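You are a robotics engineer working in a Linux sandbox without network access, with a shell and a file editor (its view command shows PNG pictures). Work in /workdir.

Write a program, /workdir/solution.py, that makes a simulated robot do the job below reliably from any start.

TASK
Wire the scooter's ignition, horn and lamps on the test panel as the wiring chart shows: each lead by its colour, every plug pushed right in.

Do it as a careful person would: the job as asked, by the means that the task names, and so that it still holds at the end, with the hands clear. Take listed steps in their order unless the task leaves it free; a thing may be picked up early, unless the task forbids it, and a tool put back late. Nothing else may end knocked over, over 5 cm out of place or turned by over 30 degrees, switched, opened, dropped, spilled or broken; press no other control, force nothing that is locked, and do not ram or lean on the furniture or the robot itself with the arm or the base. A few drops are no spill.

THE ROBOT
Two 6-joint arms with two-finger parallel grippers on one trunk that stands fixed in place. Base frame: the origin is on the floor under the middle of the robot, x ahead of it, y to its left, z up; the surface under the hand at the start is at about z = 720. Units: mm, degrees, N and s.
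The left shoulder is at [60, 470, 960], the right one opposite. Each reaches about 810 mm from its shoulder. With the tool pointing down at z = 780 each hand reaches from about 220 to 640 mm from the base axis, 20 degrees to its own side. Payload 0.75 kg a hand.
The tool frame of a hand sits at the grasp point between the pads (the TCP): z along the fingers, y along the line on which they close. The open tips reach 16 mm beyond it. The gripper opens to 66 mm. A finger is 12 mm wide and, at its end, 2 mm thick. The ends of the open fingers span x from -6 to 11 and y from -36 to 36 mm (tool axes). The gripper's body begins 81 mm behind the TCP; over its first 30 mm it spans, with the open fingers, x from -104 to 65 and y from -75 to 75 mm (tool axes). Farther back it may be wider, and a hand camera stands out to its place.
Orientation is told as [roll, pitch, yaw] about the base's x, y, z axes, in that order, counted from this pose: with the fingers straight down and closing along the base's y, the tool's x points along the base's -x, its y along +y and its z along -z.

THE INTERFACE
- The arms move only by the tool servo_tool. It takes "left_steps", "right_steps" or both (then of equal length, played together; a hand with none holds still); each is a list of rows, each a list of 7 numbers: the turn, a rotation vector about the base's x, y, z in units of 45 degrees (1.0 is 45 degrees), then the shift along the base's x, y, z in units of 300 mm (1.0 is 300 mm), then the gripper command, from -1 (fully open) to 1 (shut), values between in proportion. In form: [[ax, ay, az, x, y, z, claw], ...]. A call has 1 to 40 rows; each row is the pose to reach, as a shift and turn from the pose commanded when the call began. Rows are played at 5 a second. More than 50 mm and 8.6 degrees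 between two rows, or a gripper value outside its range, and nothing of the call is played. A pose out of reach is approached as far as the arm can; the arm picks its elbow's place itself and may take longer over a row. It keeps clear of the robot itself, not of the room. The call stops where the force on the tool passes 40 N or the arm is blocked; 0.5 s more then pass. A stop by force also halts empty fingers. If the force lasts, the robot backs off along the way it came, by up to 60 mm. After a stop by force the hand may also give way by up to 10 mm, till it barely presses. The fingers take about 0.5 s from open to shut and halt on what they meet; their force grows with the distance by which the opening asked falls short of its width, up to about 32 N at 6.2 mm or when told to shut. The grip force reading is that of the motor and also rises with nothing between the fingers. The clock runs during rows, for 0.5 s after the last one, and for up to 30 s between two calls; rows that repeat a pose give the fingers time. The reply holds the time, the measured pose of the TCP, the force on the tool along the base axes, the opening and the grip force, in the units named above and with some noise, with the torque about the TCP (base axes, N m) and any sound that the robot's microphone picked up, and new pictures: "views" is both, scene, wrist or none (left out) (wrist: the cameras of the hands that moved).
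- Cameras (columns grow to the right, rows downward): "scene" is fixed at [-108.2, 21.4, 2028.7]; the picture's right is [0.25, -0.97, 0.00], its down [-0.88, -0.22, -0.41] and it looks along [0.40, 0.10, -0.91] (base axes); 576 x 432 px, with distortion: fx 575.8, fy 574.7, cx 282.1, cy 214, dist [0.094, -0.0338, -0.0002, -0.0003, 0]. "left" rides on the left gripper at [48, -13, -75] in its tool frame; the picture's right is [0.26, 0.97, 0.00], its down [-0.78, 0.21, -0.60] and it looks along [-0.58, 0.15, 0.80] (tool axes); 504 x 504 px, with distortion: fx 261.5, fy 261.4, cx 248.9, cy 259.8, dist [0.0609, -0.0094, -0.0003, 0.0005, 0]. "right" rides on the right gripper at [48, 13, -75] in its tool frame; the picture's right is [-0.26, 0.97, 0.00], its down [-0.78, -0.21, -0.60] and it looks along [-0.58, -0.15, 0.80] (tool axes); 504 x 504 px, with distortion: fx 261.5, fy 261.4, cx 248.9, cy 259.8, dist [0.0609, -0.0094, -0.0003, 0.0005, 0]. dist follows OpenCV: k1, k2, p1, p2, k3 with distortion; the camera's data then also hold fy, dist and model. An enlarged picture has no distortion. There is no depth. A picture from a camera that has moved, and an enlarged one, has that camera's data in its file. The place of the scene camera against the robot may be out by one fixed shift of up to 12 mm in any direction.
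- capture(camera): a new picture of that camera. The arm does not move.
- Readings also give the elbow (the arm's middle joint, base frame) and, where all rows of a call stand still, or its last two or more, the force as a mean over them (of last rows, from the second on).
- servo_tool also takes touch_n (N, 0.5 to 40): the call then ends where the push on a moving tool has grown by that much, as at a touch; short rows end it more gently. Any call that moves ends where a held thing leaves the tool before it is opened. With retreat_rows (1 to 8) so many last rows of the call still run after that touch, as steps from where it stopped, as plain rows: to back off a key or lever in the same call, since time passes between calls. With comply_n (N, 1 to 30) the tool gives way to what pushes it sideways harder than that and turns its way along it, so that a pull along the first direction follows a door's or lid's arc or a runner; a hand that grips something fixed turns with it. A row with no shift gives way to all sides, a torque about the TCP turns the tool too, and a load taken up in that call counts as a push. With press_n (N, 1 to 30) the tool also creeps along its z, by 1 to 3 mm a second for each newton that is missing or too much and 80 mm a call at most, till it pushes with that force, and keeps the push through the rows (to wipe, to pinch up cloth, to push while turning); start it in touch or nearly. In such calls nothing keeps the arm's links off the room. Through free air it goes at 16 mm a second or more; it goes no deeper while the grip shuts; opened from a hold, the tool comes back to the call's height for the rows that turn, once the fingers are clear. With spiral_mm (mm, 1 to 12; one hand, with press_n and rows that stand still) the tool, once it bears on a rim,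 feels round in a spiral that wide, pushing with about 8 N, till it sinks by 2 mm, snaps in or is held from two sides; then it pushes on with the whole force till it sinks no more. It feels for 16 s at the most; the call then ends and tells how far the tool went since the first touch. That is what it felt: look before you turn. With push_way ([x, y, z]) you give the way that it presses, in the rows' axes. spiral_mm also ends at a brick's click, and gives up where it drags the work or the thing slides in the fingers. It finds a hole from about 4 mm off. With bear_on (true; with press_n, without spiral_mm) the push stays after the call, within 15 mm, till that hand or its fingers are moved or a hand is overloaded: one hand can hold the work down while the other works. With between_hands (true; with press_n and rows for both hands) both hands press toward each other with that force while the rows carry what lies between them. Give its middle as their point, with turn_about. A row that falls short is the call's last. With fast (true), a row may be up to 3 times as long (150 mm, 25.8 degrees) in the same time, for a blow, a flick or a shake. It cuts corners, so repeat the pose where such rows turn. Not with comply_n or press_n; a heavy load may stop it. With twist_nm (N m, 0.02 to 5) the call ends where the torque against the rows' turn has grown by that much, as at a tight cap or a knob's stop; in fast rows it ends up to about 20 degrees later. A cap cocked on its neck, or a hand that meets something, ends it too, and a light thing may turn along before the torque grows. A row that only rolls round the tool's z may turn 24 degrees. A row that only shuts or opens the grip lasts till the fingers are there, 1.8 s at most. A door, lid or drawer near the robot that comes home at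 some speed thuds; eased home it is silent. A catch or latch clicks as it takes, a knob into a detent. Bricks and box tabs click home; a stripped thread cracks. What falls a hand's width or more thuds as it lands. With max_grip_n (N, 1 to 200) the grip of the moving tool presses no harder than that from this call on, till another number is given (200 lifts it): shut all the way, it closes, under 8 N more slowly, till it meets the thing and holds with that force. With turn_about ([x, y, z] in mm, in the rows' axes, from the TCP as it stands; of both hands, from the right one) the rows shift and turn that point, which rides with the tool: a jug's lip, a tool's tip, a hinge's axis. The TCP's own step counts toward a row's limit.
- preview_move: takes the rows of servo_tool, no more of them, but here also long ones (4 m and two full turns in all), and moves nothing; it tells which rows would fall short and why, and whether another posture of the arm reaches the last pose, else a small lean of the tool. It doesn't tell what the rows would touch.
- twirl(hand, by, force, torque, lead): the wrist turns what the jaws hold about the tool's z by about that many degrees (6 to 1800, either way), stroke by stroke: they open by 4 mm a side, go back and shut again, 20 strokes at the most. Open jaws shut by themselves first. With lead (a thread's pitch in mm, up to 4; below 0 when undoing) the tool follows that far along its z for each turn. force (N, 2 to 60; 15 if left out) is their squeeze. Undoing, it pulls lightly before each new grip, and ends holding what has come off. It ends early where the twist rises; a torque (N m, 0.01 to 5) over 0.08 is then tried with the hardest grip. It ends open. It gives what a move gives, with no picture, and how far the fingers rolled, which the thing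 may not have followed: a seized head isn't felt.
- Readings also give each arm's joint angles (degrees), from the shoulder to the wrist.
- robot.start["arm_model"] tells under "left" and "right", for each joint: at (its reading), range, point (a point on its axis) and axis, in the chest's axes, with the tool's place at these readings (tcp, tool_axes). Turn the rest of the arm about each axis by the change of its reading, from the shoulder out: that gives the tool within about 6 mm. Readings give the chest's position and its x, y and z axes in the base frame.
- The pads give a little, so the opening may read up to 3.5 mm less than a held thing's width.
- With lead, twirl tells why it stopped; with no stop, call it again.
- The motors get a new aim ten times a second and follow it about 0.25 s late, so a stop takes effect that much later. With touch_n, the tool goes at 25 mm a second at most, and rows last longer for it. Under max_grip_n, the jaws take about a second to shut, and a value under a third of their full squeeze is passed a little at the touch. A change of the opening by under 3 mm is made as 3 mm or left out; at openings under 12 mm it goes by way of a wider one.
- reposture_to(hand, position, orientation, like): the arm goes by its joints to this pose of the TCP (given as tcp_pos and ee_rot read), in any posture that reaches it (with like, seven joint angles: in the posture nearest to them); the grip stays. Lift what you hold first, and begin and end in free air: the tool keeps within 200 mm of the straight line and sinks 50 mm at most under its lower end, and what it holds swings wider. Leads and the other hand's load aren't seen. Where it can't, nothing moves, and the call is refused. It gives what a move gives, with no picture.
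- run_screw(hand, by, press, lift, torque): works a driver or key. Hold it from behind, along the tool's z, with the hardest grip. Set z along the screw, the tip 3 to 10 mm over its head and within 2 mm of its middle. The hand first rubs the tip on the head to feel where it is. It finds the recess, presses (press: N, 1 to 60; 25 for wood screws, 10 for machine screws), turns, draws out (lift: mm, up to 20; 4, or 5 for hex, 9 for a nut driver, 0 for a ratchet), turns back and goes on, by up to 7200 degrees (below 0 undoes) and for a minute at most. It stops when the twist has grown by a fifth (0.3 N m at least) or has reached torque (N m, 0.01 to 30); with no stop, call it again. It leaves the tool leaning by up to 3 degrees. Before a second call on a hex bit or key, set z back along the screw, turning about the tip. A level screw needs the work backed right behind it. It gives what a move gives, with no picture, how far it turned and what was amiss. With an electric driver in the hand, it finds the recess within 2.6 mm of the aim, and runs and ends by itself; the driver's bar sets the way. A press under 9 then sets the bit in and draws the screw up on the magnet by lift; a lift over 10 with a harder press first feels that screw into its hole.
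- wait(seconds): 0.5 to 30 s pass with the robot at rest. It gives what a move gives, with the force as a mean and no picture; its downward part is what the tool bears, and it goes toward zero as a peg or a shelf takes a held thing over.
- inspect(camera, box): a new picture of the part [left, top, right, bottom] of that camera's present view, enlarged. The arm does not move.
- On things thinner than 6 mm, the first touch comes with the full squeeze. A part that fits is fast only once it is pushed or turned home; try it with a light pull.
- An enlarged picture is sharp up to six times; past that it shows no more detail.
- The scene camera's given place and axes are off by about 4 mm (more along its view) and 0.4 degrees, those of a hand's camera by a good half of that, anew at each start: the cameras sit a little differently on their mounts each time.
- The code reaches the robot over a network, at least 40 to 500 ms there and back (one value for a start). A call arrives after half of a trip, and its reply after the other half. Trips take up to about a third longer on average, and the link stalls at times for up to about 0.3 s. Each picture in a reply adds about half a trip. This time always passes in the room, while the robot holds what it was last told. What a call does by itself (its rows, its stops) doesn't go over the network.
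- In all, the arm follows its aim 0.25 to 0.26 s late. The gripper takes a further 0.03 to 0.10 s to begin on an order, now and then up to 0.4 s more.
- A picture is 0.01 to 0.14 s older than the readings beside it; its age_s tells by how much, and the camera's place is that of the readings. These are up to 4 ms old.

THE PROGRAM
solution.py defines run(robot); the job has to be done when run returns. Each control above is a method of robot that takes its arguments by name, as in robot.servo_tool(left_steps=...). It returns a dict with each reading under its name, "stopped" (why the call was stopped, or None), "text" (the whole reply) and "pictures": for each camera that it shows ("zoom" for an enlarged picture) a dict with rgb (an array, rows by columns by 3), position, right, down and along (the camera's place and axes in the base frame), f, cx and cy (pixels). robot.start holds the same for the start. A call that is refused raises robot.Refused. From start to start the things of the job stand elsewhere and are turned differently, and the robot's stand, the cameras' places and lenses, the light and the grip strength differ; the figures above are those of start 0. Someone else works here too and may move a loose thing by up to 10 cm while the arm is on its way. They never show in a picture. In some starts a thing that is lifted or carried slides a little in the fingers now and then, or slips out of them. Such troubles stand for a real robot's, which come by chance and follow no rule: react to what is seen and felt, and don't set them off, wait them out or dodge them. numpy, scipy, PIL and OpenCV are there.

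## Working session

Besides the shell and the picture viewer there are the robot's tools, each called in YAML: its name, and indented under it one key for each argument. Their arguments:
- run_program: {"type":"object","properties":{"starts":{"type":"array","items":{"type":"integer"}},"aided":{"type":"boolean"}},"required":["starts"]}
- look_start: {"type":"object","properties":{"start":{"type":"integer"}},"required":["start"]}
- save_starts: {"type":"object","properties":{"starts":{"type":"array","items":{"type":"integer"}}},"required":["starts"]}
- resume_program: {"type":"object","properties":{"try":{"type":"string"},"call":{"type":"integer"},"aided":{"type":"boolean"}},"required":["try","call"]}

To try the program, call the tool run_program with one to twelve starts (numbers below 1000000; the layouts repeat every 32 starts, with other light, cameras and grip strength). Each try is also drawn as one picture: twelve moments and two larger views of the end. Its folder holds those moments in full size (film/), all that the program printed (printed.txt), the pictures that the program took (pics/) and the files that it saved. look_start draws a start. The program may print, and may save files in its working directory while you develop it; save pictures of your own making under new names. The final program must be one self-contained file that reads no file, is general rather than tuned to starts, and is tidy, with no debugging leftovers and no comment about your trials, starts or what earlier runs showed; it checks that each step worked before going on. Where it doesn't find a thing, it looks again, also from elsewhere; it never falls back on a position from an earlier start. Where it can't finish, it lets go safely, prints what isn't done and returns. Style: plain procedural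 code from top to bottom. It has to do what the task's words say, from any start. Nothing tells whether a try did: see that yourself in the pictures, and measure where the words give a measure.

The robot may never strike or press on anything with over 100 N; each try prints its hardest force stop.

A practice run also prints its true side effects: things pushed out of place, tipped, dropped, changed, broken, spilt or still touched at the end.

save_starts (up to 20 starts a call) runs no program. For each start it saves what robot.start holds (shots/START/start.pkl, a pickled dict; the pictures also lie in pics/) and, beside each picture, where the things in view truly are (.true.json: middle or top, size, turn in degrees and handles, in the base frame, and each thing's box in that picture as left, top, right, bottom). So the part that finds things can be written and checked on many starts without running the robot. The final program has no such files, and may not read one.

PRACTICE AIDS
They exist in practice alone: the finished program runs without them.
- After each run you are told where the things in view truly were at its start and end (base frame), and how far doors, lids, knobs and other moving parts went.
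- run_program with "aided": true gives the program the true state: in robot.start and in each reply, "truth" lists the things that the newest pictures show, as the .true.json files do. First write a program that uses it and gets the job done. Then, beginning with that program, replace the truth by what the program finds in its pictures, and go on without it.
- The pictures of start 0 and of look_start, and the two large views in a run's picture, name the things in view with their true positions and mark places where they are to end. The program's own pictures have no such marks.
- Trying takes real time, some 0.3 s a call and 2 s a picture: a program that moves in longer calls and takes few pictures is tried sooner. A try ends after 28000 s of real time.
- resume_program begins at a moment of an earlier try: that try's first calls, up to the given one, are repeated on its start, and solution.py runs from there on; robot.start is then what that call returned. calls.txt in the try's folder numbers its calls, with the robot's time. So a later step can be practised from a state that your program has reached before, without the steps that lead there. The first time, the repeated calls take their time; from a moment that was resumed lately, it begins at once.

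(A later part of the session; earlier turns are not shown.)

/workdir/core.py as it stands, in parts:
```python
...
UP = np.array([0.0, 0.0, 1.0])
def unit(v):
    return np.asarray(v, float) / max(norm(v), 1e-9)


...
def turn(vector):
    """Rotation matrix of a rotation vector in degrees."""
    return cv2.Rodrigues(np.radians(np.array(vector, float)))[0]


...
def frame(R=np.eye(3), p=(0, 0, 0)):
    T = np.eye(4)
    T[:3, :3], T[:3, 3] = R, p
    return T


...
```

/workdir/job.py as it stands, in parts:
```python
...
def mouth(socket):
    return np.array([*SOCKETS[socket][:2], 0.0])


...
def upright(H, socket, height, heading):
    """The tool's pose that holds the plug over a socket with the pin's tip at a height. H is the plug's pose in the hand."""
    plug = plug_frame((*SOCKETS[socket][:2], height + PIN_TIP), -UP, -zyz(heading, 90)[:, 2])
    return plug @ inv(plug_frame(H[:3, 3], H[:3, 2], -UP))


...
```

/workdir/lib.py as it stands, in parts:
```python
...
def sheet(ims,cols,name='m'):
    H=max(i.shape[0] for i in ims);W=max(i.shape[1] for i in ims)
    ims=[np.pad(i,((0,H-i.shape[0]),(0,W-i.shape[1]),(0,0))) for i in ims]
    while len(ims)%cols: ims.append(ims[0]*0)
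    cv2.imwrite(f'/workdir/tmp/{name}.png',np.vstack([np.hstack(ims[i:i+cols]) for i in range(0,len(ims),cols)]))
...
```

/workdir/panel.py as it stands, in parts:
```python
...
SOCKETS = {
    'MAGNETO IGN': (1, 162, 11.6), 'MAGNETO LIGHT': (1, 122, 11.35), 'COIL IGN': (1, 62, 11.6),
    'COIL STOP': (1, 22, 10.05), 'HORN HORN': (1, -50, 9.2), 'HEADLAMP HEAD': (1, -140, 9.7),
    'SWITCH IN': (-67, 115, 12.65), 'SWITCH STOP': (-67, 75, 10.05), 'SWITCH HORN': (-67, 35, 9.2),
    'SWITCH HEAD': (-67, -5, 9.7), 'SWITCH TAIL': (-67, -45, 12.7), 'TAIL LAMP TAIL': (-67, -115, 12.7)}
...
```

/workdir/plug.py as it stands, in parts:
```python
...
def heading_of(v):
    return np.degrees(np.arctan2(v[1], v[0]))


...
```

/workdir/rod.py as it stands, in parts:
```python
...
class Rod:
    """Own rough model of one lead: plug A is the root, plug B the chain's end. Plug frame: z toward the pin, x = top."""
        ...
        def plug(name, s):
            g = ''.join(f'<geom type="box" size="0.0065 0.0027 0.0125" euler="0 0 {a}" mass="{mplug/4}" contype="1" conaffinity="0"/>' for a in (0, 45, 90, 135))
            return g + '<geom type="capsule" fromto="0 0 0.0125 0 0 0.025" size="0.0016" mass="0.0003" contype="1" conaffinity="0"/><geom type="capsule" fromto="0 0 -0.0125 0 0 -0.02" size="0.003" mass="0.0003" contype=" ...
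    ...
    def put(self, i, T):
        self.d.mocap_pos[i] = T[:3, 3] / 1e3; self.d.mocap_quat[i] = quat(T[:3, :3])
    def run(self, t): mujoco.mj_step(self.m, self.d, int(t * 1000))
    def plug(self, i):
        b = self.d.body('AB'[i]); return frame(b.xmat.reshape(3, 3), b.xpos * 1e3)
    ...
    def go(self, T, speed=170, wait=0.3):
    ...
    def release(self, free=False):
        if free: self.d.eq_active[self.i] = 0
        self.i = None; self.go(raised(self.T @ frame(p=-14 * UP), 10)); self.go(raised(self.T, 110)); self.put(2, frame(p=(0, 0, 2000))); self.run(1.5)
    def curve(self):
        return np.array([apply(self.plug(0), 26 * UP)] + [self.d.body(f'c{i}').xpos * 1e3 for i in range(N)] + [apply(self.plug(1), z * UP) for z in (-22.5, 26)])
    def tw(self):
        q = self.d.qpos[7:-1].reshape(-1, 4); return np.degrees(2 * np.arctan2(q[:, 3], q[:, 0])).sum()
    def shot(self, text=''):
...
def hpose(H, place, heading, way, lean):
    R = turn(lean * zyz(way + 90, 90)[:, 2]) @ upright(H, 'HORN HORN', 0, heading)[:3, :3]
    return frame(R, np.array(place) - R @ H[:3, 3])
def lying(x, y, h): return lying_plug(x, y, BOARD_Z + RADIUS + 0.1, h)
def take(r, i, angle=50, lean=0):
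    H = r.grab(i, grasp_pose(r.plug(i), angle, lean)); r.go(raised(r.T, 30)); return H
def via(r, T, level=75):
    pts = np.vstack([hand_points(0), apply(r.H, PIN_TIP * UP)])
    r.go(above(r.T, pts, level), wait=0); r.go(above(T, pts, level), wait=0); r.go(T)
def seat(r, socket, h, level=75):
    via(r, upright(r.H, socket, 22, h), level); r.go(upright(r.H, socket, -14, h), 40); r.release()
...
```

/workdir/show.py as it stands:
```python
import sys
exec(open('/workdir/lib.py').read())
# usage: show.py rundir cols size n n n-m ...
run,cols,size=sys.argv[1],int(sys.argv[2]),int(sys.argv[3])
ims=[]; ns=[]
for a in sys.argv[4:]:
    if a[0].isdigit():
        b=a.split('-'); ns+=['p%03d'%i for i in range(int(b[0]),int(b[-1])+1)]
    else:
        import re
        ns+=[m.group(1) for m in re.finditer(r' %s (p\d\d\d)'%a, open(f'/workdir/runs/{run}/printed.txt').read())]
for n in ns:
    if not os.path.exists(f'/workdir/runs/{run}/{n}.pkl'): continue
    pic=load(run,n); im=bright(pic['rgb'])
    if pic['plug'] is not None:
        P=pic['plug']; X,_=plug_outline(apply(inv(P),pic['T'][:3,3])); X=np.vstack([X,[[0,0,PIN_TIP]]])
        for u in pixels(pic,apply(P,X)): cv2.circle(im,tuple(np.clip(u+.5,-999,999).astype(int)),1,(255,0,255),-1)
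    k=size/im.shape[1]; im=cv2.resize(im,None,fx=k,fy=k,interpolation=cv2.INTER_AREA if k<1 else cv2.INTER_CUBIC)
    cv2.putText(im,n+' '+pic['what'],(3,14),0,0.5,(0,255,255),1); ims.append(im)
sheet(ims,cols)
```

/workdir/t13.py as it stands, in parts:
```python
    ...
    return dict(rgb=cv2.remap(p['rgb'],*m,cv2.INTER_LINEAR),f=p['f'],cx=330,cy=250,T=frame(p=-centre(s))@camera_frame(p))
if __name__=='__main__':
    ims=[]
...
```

View /workdir/tmp/m.png

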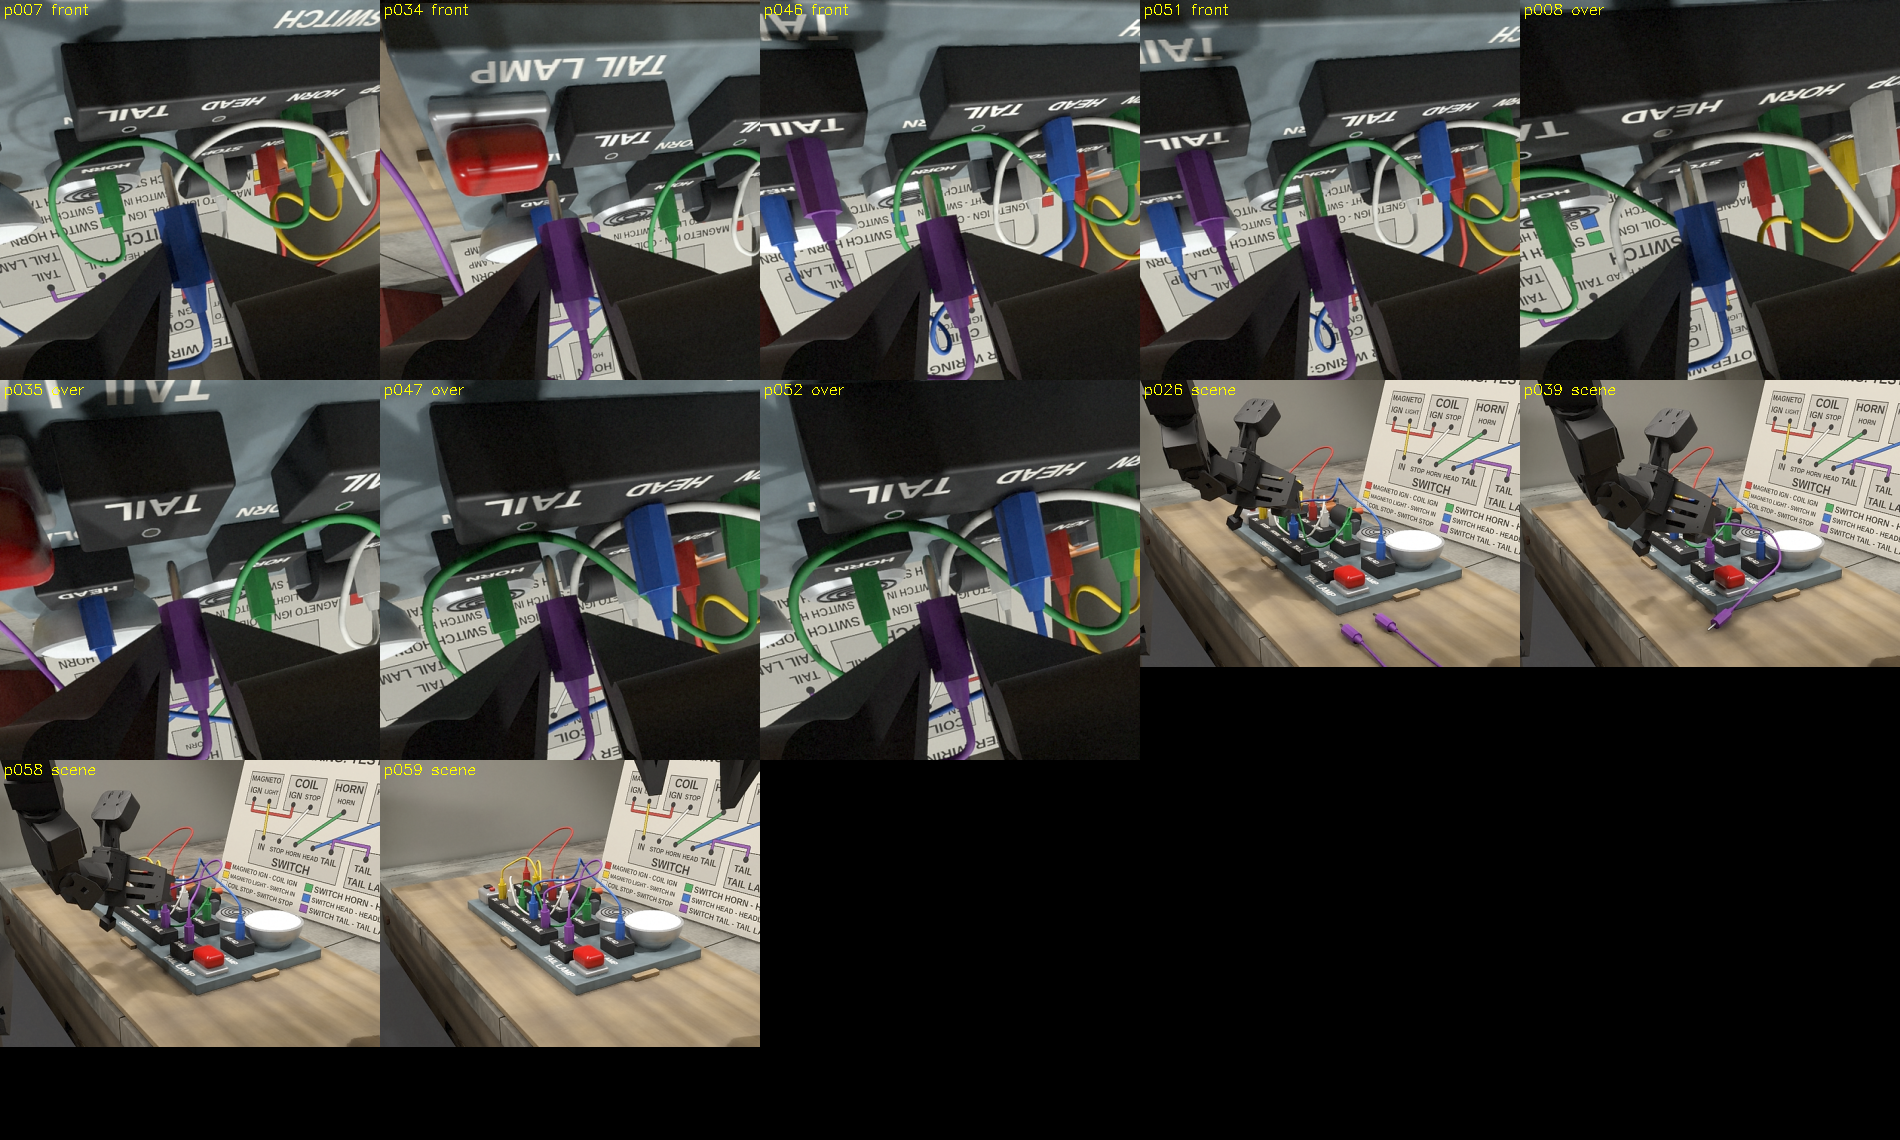

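```bash
cd /workdir && cat rod.py r2.py; nproc; python3 show.py 033_start49 4 400 11 19-25 54-57
```

```text
exec(open('/workdir/lib.py').read())
import mujoco
from scipy.spatial.transform import Slerp
N, LEN, RC = 24, 0.245, 0.0017
def quat(R):
    q = Rotation.from_matrix(R).as_quat(); return np.r_[q[3], q[:3]]
class Rod:
    """Own rough model of one lead: plug A is the root, plug B the chain's end. Plug frame: z toward the pin, x = top."""
    def __init__(self, A, B, ell=0.05, mplug=0.005, posts=(), w=0.012, fr=0.6, rest=0.0, gj=300):
        side = np.sign((B[:3, 3] - A[:3, 3]) @ A[:3, 1])
        seg = LEN / N; m = w * seg; k = ell ** 3 * w * 9.81 / seg
        def plug(name, s):
            g = ''.join(f'<geom type="box" size="0.0065 0.0027 0.0125" euler="0 0 {a}" mass="{mplug/4}" contype="1" conaffinity="0"/>' for a in (0, 45, 90, 135))
            return g + '<geom type="capsule" fromto="0 0 0.0125 0 0 0.025" size="0.0016" mass="0.0003" contype="1" conaffinity="0"/><geom type="capsule" fromto="0 0 -0.0125 0 0 -0.02" size="0.003" mass="0.0003" contype="1" conaffinity="0"/>'
        body = ''
        for i in range(N):
            body += f'<body name="c{i}" pos="0 0 {-0.0225 if i == 0 else -seg}" euler="{rest * side * 180 / 7 * (9 <= i <= 15)} 0 0"><joint type="ball" stiffness="{k*(2 if i==0 else 1)}" damping="{k*0.05}" armature="2e-8"/><geom type="capsule" fromto="0 0 0 0 0 {-seg}" size="{RC}" mass="{m}" contype="3" conaffinity="0"/>'
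        body += f'<body name="B0" pos="0 0 {-seg-0.0225}" euler="180 0 0"><joint type="ball" pos="0 0 -0.0225" stiffness="{2*k}" damping="{k*0.05}" armature="2e-8"/><geom size="0.002" mass="0.0001" contype="0" conaffinity="0"/><body name="B"><joint type="hinge" axis="0 0 1" stiffness="{gj*k/N}" damping="{k*0.002}" armature="2e-8"/>{plug("B", 1)}</body></body>' + '</body>' * N
        fix = '<geom type="plane" size="1 1 .1" pos="0 0 -0.036" contype="0" conaffinity="1"/>'
        for x, y, hx, hy, r, top in FIXTURES[1:14]:
            fix += (f'<geom type="cylinder" size="{hx/1e3} {(top+36)/2e3}"' if r else f'<geom type="box" size="{hx/1e3} {hy/1e3} {(top+36)/2e3}"') + f' pos="{x/1e3} {y/1e3} {(top-36)/2e3}" contype="0" conaffinity="{2 if top == 0 and not r else 1}"/>'
        for s in posts:
            x, y = SOCKETS[s][:2]; fix += f'<geom type="capsule" fromto="{x/1e3} {y/1e3} 0 {x/1e3} {y/1e3} 0.035" size="0.006" contype="0" conaffinity="1"/>'
        c = 'contype="0" conaffinity="2"'
        hand = ''.join(f'<geom type="capsule" fromto="0.003 {s*0.009} 0.012 0 {s*0.016} -0.03" size="0.004" {c}/><geom type="capsule" fromto="0.01 {s*0.02} -0.03 0.015 {s*0.03} -0.08" size="0.01" {c}/><geom type="capsule" fromto="-0.01 {s*0.02} -0.03 -0.02 {s*0.03} -0.08" size="0.01" {c}/>' for s in (-1, 1))
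        hand += f'<geom type="box" pos="0 0 -0.105" size="0.028 0.075 0.024" {c}/><geom type="box" pos="0.05 0 -0.095" size="0.016 0.025 0.02" {c}/><geom type="box" pos="-0.07 0 -0.105" size="0.034 0.025 0.02" {c}/>'
        xml = f'''<mujoco><option timestep="0.001" integrator="implicitfast" cone="elliptic"/><default><geom friction="{fr}" solref="0.004 1"/></default><worldbody>{fix}
        <body name="mA" mocap="true"/><body name="mB" mocap="true"/><body name="hand" mocap="true" pos="0 0 2">{hand}</body>
        <body name="A"><freejoint/>{plug("A", 1)}{body}</body></worldbody>
        <equality><weld body1="A" body2="mA" solref="0.004 1" solimp="0.99 0.999 0.001" torquescale="0.05"/><weld body1="B" body2="mB" relpose="0 0 0 1 0 0 0" solref="0.004 1" solimp="0.99 0.999 0.001" torquescale="0.05"/></equality></mujoco>'''
        self.m = mujoco.MjModel.from_xml_string(xml); d = self.d = mujoco.MjData(self.m)
        d.qpos[:3] = A[:3, 3] / 1e3; d.qpos[3:7] = quat(A[:3, :3])
        side = np.sign((B[:3, 3] - A[:3, 3]) @ A[:3, 1])
        for i in range(N + 1):
            a = (1 - rest) * side * np.pi / 7 * (9 <= i <= 15); d.qpos[7 + 4 * i:11 + 4 * i] = [np.cos(a / 2), np.sin(a / 2), 0, 0]
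        self.pose = [A, B]; self.put(0, A); self.put(1, B); self.shots = []
        self.run(0.7); d.eq_active[:] = 0; self.run(0.5)
    def put(self, i, T):
        self.d.mocap_pos[i] = T[:3, 3] / 1e3; self.d.mocap_quat[i] = quat(T[:3, :3])
    def run(self, t): mujoco.mj_step(self.m, self.d, int(t * 1000))
    def plug(self, i):
        b = self.d.body('AB'[i]); return frame(b.xmat.reshape(3, 3), b.xpos * 1e3)
    def grab(self, i, G):
        P = self.plug(i); self.i, self.H, self.T = i, inv(G) @ P, G
        self.put(i, P); self.put(2, G); self.d.eq_active[i] = 1
        return self.H
    def go(self, T, speed=170, wait=0.3):
        T0 = self.T; ch = twist(T @ inv(T0))[:3]
        n = int(max(norm(T[:3, 3] - T0[:3, 3]) / speed, norm(ch) / 45, 0.2) * 200)
        for s in np.arange(1, n + 1) / n:
            X = frame(turn(ch * s) @ T0[:3, :3], T0[:3, 3] + (T[:3, 3] - T0[:3, 3]) * s)
            self.put(2, X)
            if self.i is not None: self.put(self.i, X @ self.H)
            self.run(0.005)
        self.T = T; self.run(wait)
    def release(self, free=False):
        if free: self.d.eq_active[self.i] = 0
        self.i = None; self.go(raised(self.T @ frame(p=-14 * UP), 10)); self.go(raised(self.T, 110)); self.put(2, frame(p=(0, 0, 2000))); self.run(1.5)
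    def curve(self):
        return np.array([apply(self.plug(0), 26 * UP)] + [self.d.body(f'c{i}').xpos * 1e3 for i in range(N)] + [apply(self.plug(1), z * UP) for z in (-22.5, 26)])
    def tw(self):
        q = self.d.qpos[7:-1].reshape(-1, 4); return np.degrees(2 * np.arctan2(q[:, 3], q[:, 0])).sum()
    def shot(self, text=''):
        im = np.full((330, 330, 3), 255, np.uint8); k = 0.52
        def uv(p): return int(165 - p[1] * k), int(110 - p[0] * k)
        for x, y, hx, hy, r, top in FIXTURES[1:14]:
            cv2.circle(im, uv((x, y)), int(hx * k), (170,) * 3) if r else cv2.rectangle(im, uv((x - hx, y - hy)), uv((x + hx, y + hy)), (170,) * 3)
        for s in SOCKETS.values(): cv2.circle(im, uv(s), 5, (0, 0, 0))
        c = self.curve()
        for a, b in zip(c, c[1:]):
            col = cv2.applyColorMap(np.uint8([[np.clip((a[2] + 40) * 255 / 180, 0, 255)]]), cv2.COLORMAP_JET)[0, 0]
            cv2.line(im, uv(a), uv(b), tuple(map(int, col)), 2, cv2.LINE_AA)
        cv2.putText(im, f'{text} tw{self.tw():.0f} top{c[:,2].max():.0f} mid{c[1:-1,2].mean():.0f}', (2, 320), 0, 0.42, (0, 0, 0))
        self.shots.append(im); return im
def hpose(H, place, heading, way, lean):
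    R = turn(lean * zyz(way + 90, 90)[:, 2]) @ upright(H, 'HORN HORN', 0, heading)[:3, :3]
    return frame(R, np.array(place) - R @ H[:3, 3])
def lying(x, y, h): return lying_plug(x, y, BOARD_Z + RADIUS + 0.1, h)
def take(r, i, angle=50, lean=0):
    H = r.grab(i, grasp_pose(r.plug(i), angle, lean)); r.go(raised(r.T, 30)); return H
def via(r, T, level=75):
    pts = np.vstack([hand_points(0), apply(r.H, PIN_TIP * UP)])
    r.go(above(r.T, pts, level), wait=0); r.go(above(T, pts, level), wait=0); r.go(T)
def seat(r, socket, h, level=75):
    via(r, upright(r.H, socket, 22, h), level); r.go(upright(r.H, socket, -14, h), 40); r.release()
def lift(r, socket, other, h, reach=215):
    away = mouth(socket) - mouth(other)
    via(r, frame(p=25 * unit(away)) @ upright(r.H, socket, 10 + np.sqrt(max(reach ** 2 - (norm(away) + 25) ** 2, 0)), h))
exec(open('/workdir/rod.py').read())
import sys
ims = []
def yaws(r): return ' %.0f %.0f' % tuple(heading_of(r.plug(i)[:3, 0]) for i in (0, 1))
for ell, mp in eval(sys.argv[1]):
    r = Rod(lying(-118, 253, -90), lying(-70, 253, -90), ell, mp, posts=('SWITCH IN', 'MAGNETO LIGHT', 'COIL IGN'))
    take(r, 0); seat(r, 'SWITCH STOP', 24); ims.append(r.shot('white'))
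    H = take(r, 1); via(r, frame(p=(-70, -20, 0)) @ upright(H, 'SWITCH STOP', 120, 25)); lift(r, 'COIL STOP', 'SWITCH STOP', 25); seat(r, 'COIL STOP', 24, -100); ims.append(r.shot(yaws(r)))
    r = Rod(lying(-27, -253, 90), lying(21, -253, 90), ell, mp, posts=('HORN HORN', 'SWITCH HORN'))
    take(r, 0); seat(r, 'HEADLAMP HEAD', 40, 40); ims.append(r.shot('blue'))
    take(r, 1); lift(r, 'SWITCH HEAD', 'HEADLAMP HEAD', 50); seat(r, 'SWITCH HEAD', 50, -100); ims.append(r.shot(yaws(r)))
    r = Rod(lying(62, -253, 90), lying(110, -253, 90), ell, mp)
    take(r, 0); seat(r, 'HORN HORN', 40, 40); ims.append(r.shot('green'))
    take(r, 1); lift(r, 'SWITCH HORN', 'HORN HORN', 50); seat(r, 'SWITCH HORN', 50, -100); ims.append(r.shot(yaws(r)))
sheet(ims, 6)
2
```

View /workdir/tmp/m.png

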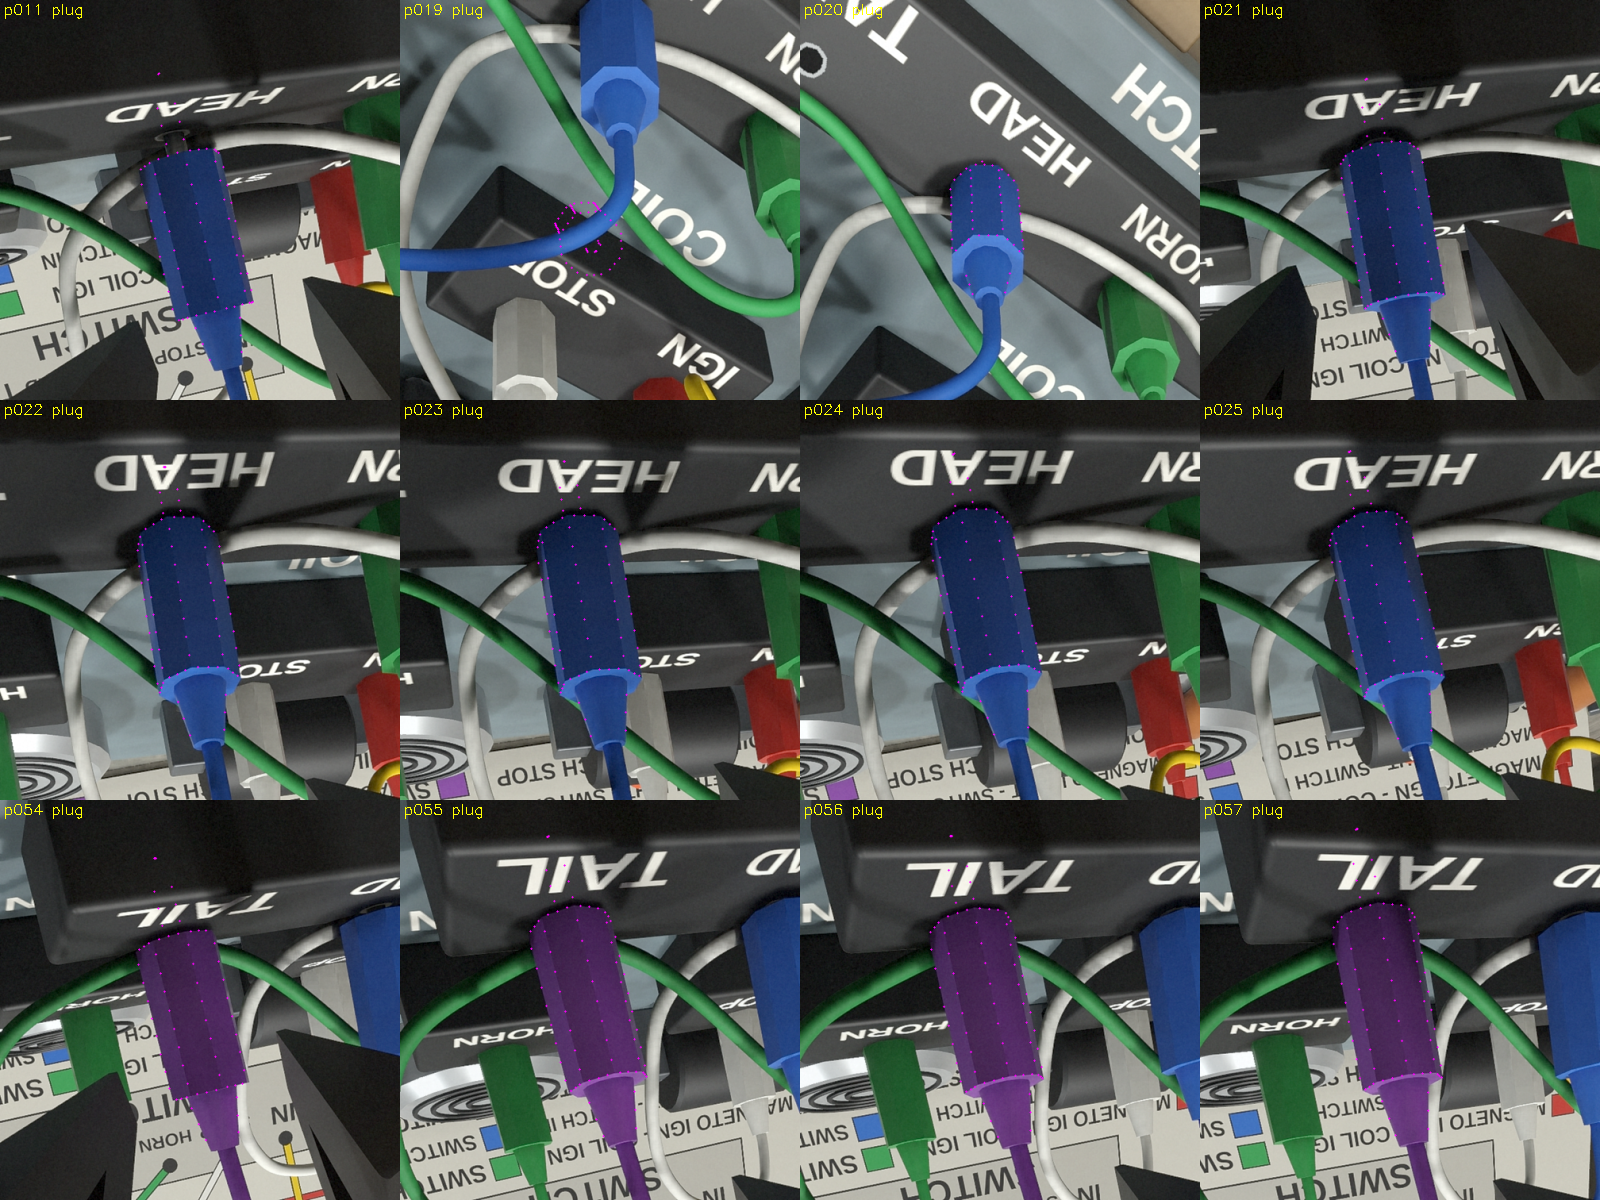

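```bash
cd /workdir && cat > r3.py <<'EOF'
exec(open('/workdir/rod.py').read())
import sys, time
from multiprocessing import Pool
CASES = {'white': ('SWITCH STOP', 'COIL STOP', (-70, 253, -90), (-118, 253, -90), ('SWITCH IN', 'MAGNETO LIGHT', 'COIL IGN')),
         'white2': ('COIL STOP', 'SWITCH STOP', (-70, 253, -90), (-118, 253, -90), ('SWITCH IN', 'MAGNETO LIGHT', 'COIL IGN')),
         'green': ('HORN HORN', 'SWITCH HORN', (62, -253, 90), (110, -253, 90), ('SWITCH STOP', 'COIL STOP', 'COIL IGN')),
         'blue': ('HEADLAMP HEAD', 'SWITCH HEAD', (21, -253, 90), (-27, -253, 90), ('SWITCH HORN', 'HORN HORN', 'COIL STOP'))}
def job(arg):
    name, ell, rest, spin, plan = arg
    a, b, pa, pb, posts = CASES[name]
    r = Rod(lying(*pa), lying(*pb), ell, 0.005, posts=posts, rest=rest)
    take(r, 0); seat(r, a, 30, 60)
    H = take(r, 1)
    chord = unit(mouth(b) - mouth(a)); far = np.cross(UP, chord); far *= np.sign(far[0])
    # a neutral start in front, then spin the seated plug to set the twist
    via(r, upright(H, 'SWITCH HORN', 60, 25) @ np.eye(4) if False else frame(p=(-70, 0, 0)) @ upright(H, b if SOCKETS[b][0] < 0 else a, 70, 25))
    A = r.plug(0)
    for s in np.linspace(0, spin, int(abs(spin) / 3) + 1):
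        r.put(0, frame(turn([0, 0, s]) @ A[:3, :3], A[:3, 3])); r.run(0.02)
    r.run(0.5)
    for along, out, z, lean in plan:
        r.go(hpose(H, mouth(b) + along * chord + out * far + z * UP, 25, heading_of(far), lean), 100)
    r.go(upright(H, b, 10, 25), 60); r.go(upright(H, b, -14, 25), 40); r.release()
    c = r.curve()[2:-2]; side = ((c - mouth(a)) @ far)
    return side.mean(), c[:, 2].mean(), r.tw(), r.shot('%s %d' % (name, spin))
if __name__ == '__main__':
    names, ells, rests, spins, plans = eval(sys.argv[1])
    ims = []
    with Pool(2) as p:
        for plan in plans:
            print(plan)
            for name in names:
                for ell in ells:
                    for rest in rests:
                        res = p.map(job, [(name, ell, rest, s, plan) for s in spins])
                        print('  ', name, ell, rest, *['| tw%4d side%4d z%3d' % (t, s, z) for s, z, t, _ in res], flush=True); ims += [a[3] for a in res]
    sheet(ims[:30], len(spins))
EOF
time python3 r3.py "(['green'],[0.04,0.055],[0],[-270,-180,-90,0,90,180],[[(0,0,60,0)],[(40,0,130,0),(40,30,130,50),(0,30,70,50),(0,0,45,50)]])"
```

```text
[(0, 0, 60, 0)]
   green 0.04 0 | tw -86 side  32 z 28 | tw  -9 side  32 z 28 | tw  26 side  25 z 20 | tw  46 side  15 z 17 | tw  82 side   5 z 18 | tw -12 side -29 z 27
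   green 0.055 0 | tw  18 side -45 z 66 | tw  86 side  41 z 68 | tw 121 side  44 z 55 | tw 104 side  33 z 41 | tw  82 side  15 z 32 | tw-147 side -40 z 54
[(40, 0, 130, 0), (40, 30, 130, 50), (0, 30, 70, 50), (0, 0, 45, 50)]
   green 0.04 0 | tw   0 side  46 z 34 | tw  59 side  40 z 49 | tw  26 side  25 z 20 | tw  46 side  15 z 17 | tw  92 side   7 z 18 | tw 157 side   4 z 18
   green 0.055 0 | tw  19 side  36 z 75 | tw  86 side  41 z 68 | tw 121 side  44 z 55 | tw 104 side  33 z 41 | tw  83 side  15 z 32 | tw 133 side   8 z 32
real	1m41.048s
user	3m18.183s
sys	0m0.135s
```

View /workdir/tmp/m.png

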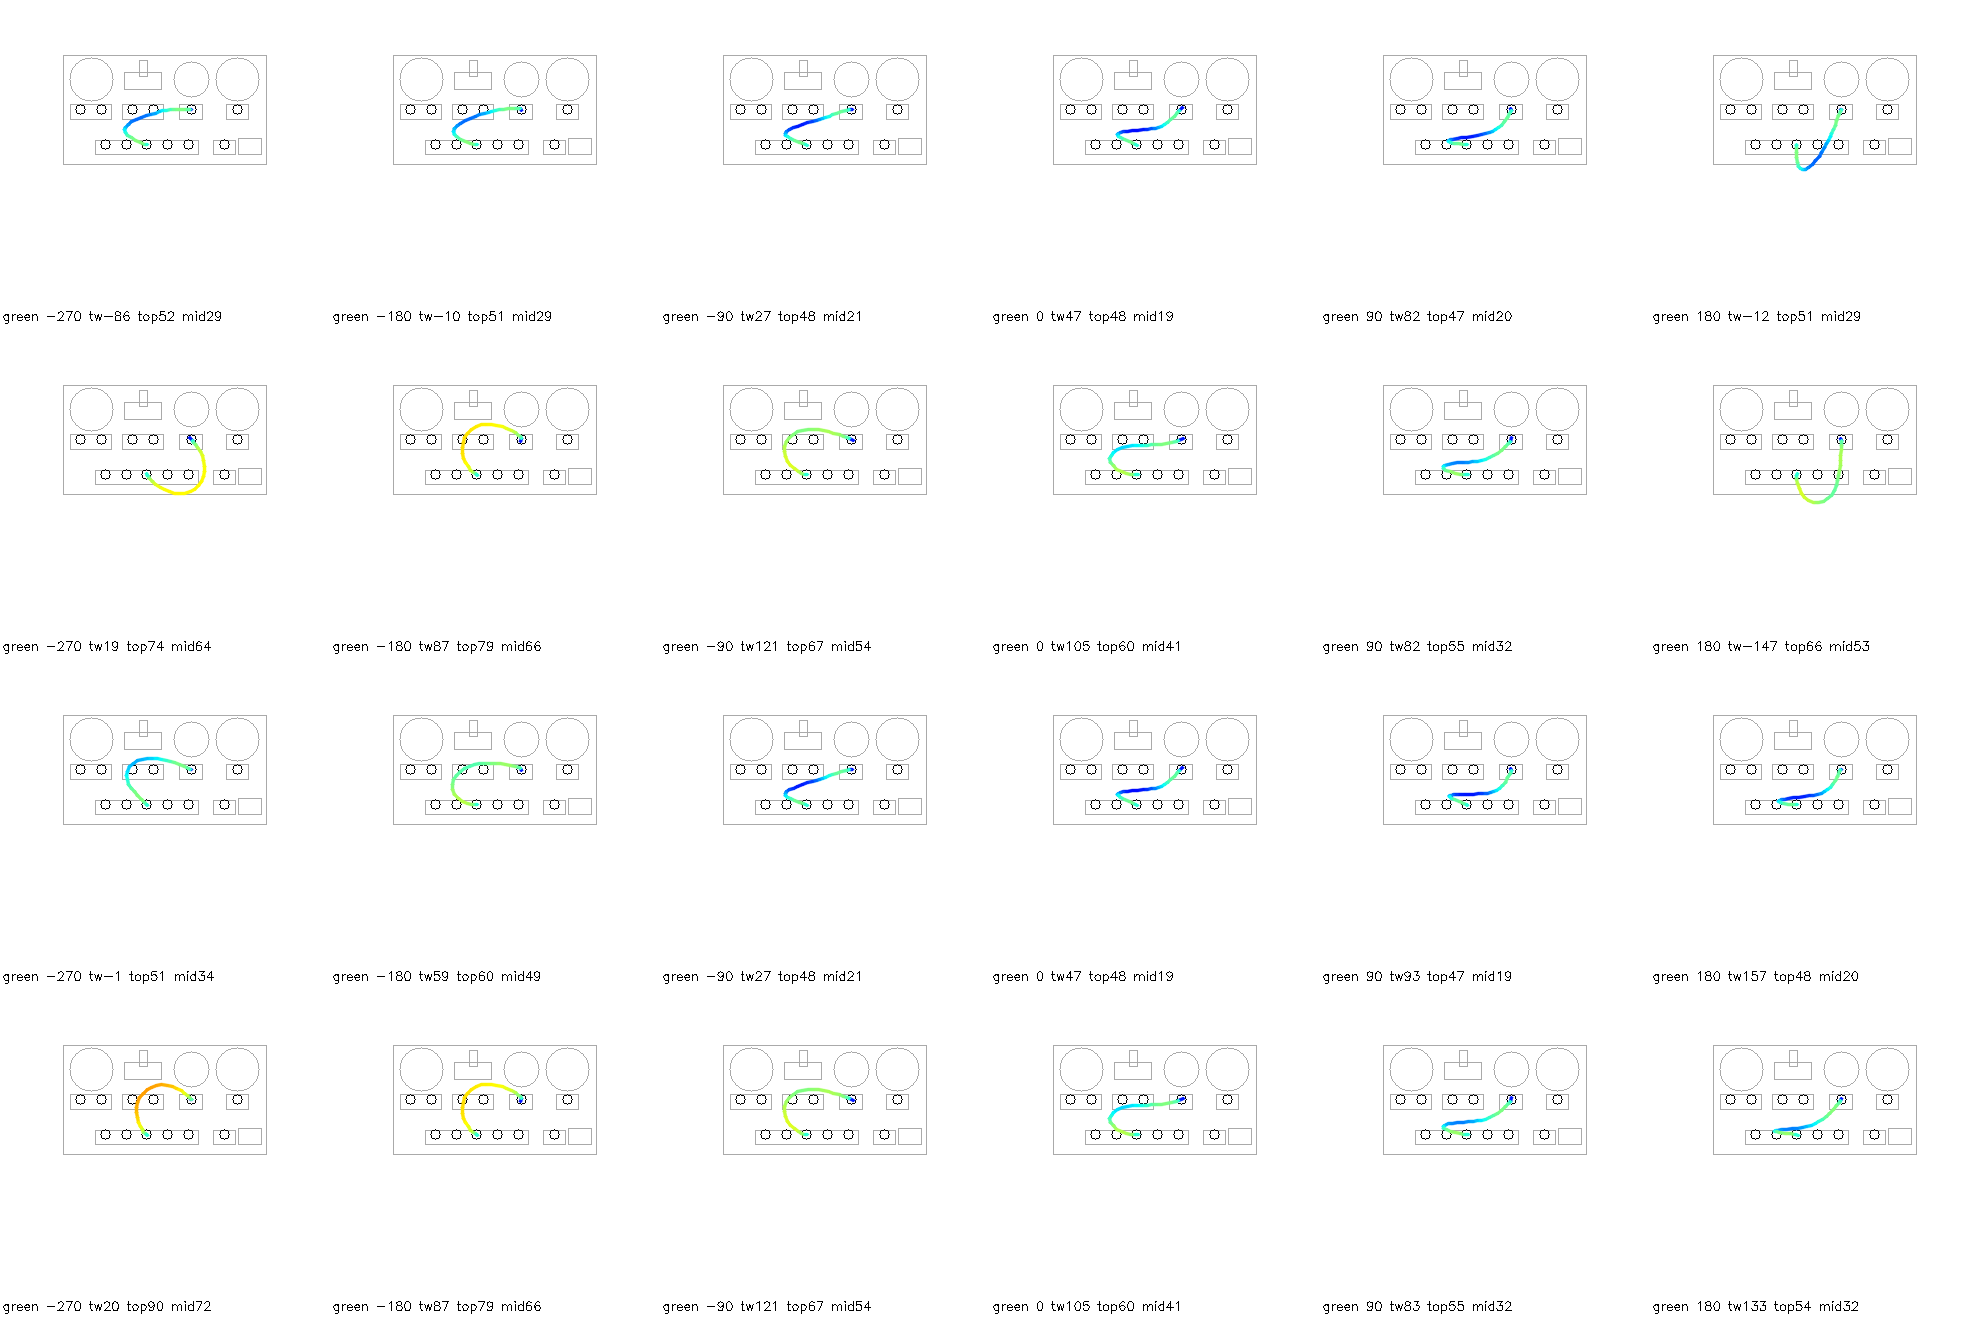

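```bash
cd /workdir && time python3 r3.py "(['green','white','blue'],[0.06],[0],[-630,-540,-450,-360,-270,-180,-90,0,90,180],[[(0,0,60,0)],[(40,0,130,0),(40,30,130,50),(0,30,70,50),(0,0,45,50)]])" | sed 's/side/s/g'
```

```text
[(0, 0, 60, 0)]
   green 0.06 0 | tw-164 s -34 z 46 | tw-189 s -36 z 72 | tw-128 s  37 z 76 | tw -58 s -12 z 91 | tw  21 s -29 z 84 | tw  90 s -25 z 85 | tw 149 s  38 z 73 | tw 146 s  37 z 52 | tw  94 s  17 z 35 | tw-189 s -36 z 72
   white 0.06 0 | tw  -7 s   0 z 38 | tw-144 s -33 z 60 | tw-126 s -40 z 71 | tw -77 s -36 z 81 | tw   5 s  31 z 84 | tw  69 s  36 z 80 | tw 134 s -35 z 79 | tw 140 s -39 z 57 | tw -29 s   5 z 36 | tw-164 s  40 z 61
   blue 0.06 0 | tw-193 s -31 z 74 | tw-120 s  20 z 81 | tw -46 s  22 z 82 | tw  41 s -13 z 86 | tw 117 s -27 z 78 | tw 202 s  -7 z 85 | tw 213 s  36 z 55 | tw 196 s  21 z 37 | tw 258 s -11 z 32 | tw 334 s -10 z 33
[(40, 0, 130, 0), (40, 30, 130, 50), (0, 30, 70, 50), (0, 0, 45, 50)]
   green 0.06 0 | tw-152 s  29 z 48 | tw-164 s  38 z 64 | tw-128 s  37 z 76 | tw -58 s -13 z 91 | tw  21 s -29 z 84 | tw  90 s -25 z 85 | tw 149 s  38 z 73 | tw 146 s  37 z 52 | tw  95 s  17 z 35 | tw 134 s   9 z 34
   white 0.06 0 | tw  -7 s   0 z 38 | tw-144 s -33 z 60 | tw-126 s -40 z 71 | tw -77 s -36 z 81 | tw   5 s  31 z 84 | tw  69 s  36 z 80 | tw 134 s -35 z 79 | tw 140 s -39 z 57 | tw -58 s  12 z 38 | tw-164 s  40 z 61
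   blue 0.06 0 | tw-193 s -31 z 74 | tw-120 s  20 z 81 | tw -46 s  22 z 82 | tw  41 s -13 z 86 | tw 117 s -27 z 78 | tw 202 s  -7 z 85 | tw 213 s  36 z 55 | tw 196 s  21 z 37 | tw 259 s -11 z 32 | tw 332 s -11 z 33
real	4m58.027s
user	8m18.957s
sys	0m0.204s
```

```bash
cd /workdir && python3 - <<'EOF'
s=open('r3.py').read()
a=s.index("    via(r, upright(H, 'SWITCH HORN'"); b=s.index("    A = r.plug(0)")
s=s[:a]+"    via(r, frame(p=np.array(START[name])) @ upright(H, a, 40, 25))\n"+s[b:]
s=s.replace("def job(arg):","START = {'white': (-40, 130, 0), 'white2': (-130, 40, 0), 'green': (-110, -110, 0), 'blue': (-110, -90, 0)}\ndef job(arg):")
s=s.replace("    r.run(0.5)\n","    r.run(0.5); via(r, upright(H, b, 22, 25))\n")
open('r3.py','w').write(s)
EOF
time python3 r3.py "(['green','blue','white2'],[0.055],[0],[-540,-450,-360,-270,-180,-90,0,90],[[(0,0,22,0)],[(45,0,120,0),(45,20,120,50),(0,20,60,50),(0,0,45,50)]])" | sed 's/side/s/g'
```

```text
[(0, 0, 22, 0)]
   green 0.055 0 | tw-136 s -39 z 52 | tw -97 s -41 z 62 | tw -41 s -44 z 66 | tw  15 s -44 z 67 | tw  81 s  43 z 66 | tw 114 s  43 z 55 | tw 105 s  32 z 41 | tw-127 s -29 z 38
   blue 0.055 0 | tw-100 s  38 z 64 | tw -41 s  36 z 70 | tw  40 s -37 z 69 | tw 117 s  27 z 74 | tw 165 s  38 z 59 | tw 187 s  32 z 50 | tw 181 s  10 z 33 | tw-167 s -36 z 61
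   white2 0.055 0 | tw -71 s  15 z 36 | tw  -9 s  13 z 35 | tw -33 s  -7 z 33 | tw-107 s -34 z 46 | tw -95 s -42 z 57 | tw -53 s -45 z 64 | tw  -2 s -45 z 66 | tw  55 s  45 z 65
[(45, 0, 120, 0), (45, 20, 120, 50), (0, 20, 60, 50), (0, 0, 45, 50)]
   green 0.055 0 | tw-125 s  40 z 48 | tw-105 s  45 z 60 | tw -50 s  40 z 71 | tw  21 s  38 z 73 | tw  81 s  43 z 66 | tw 114 s  43 z 55 | tw 105 s  32 z 41 | tw  94 s  16 z 33
   blue 0.055 0 | tw-100 s  38 z 64 | tw -41 s  36 z 70 | tw  38 s  23 z 79 | tw 117 s  27 z 74 | tw 165 s  38 z 59 | tw 186 s  32 z 50 | tw 181 s  10 z 33 | tw-167 s -36 z 61
   white2 0.055 0 | tw -73 s  15 z 37 | tw  -9 s  13 z 35 | tw -27 s  -6 z 33 | tw-104 s  35 z 44 | tw-103 s  44 z 57 | tw -58 s  43 z 66 | tw   1 s  43 z 69 | tw  55 s  45 z 65
real	3m20.377s
user	6m33.585s
sys	0m0.183s
```

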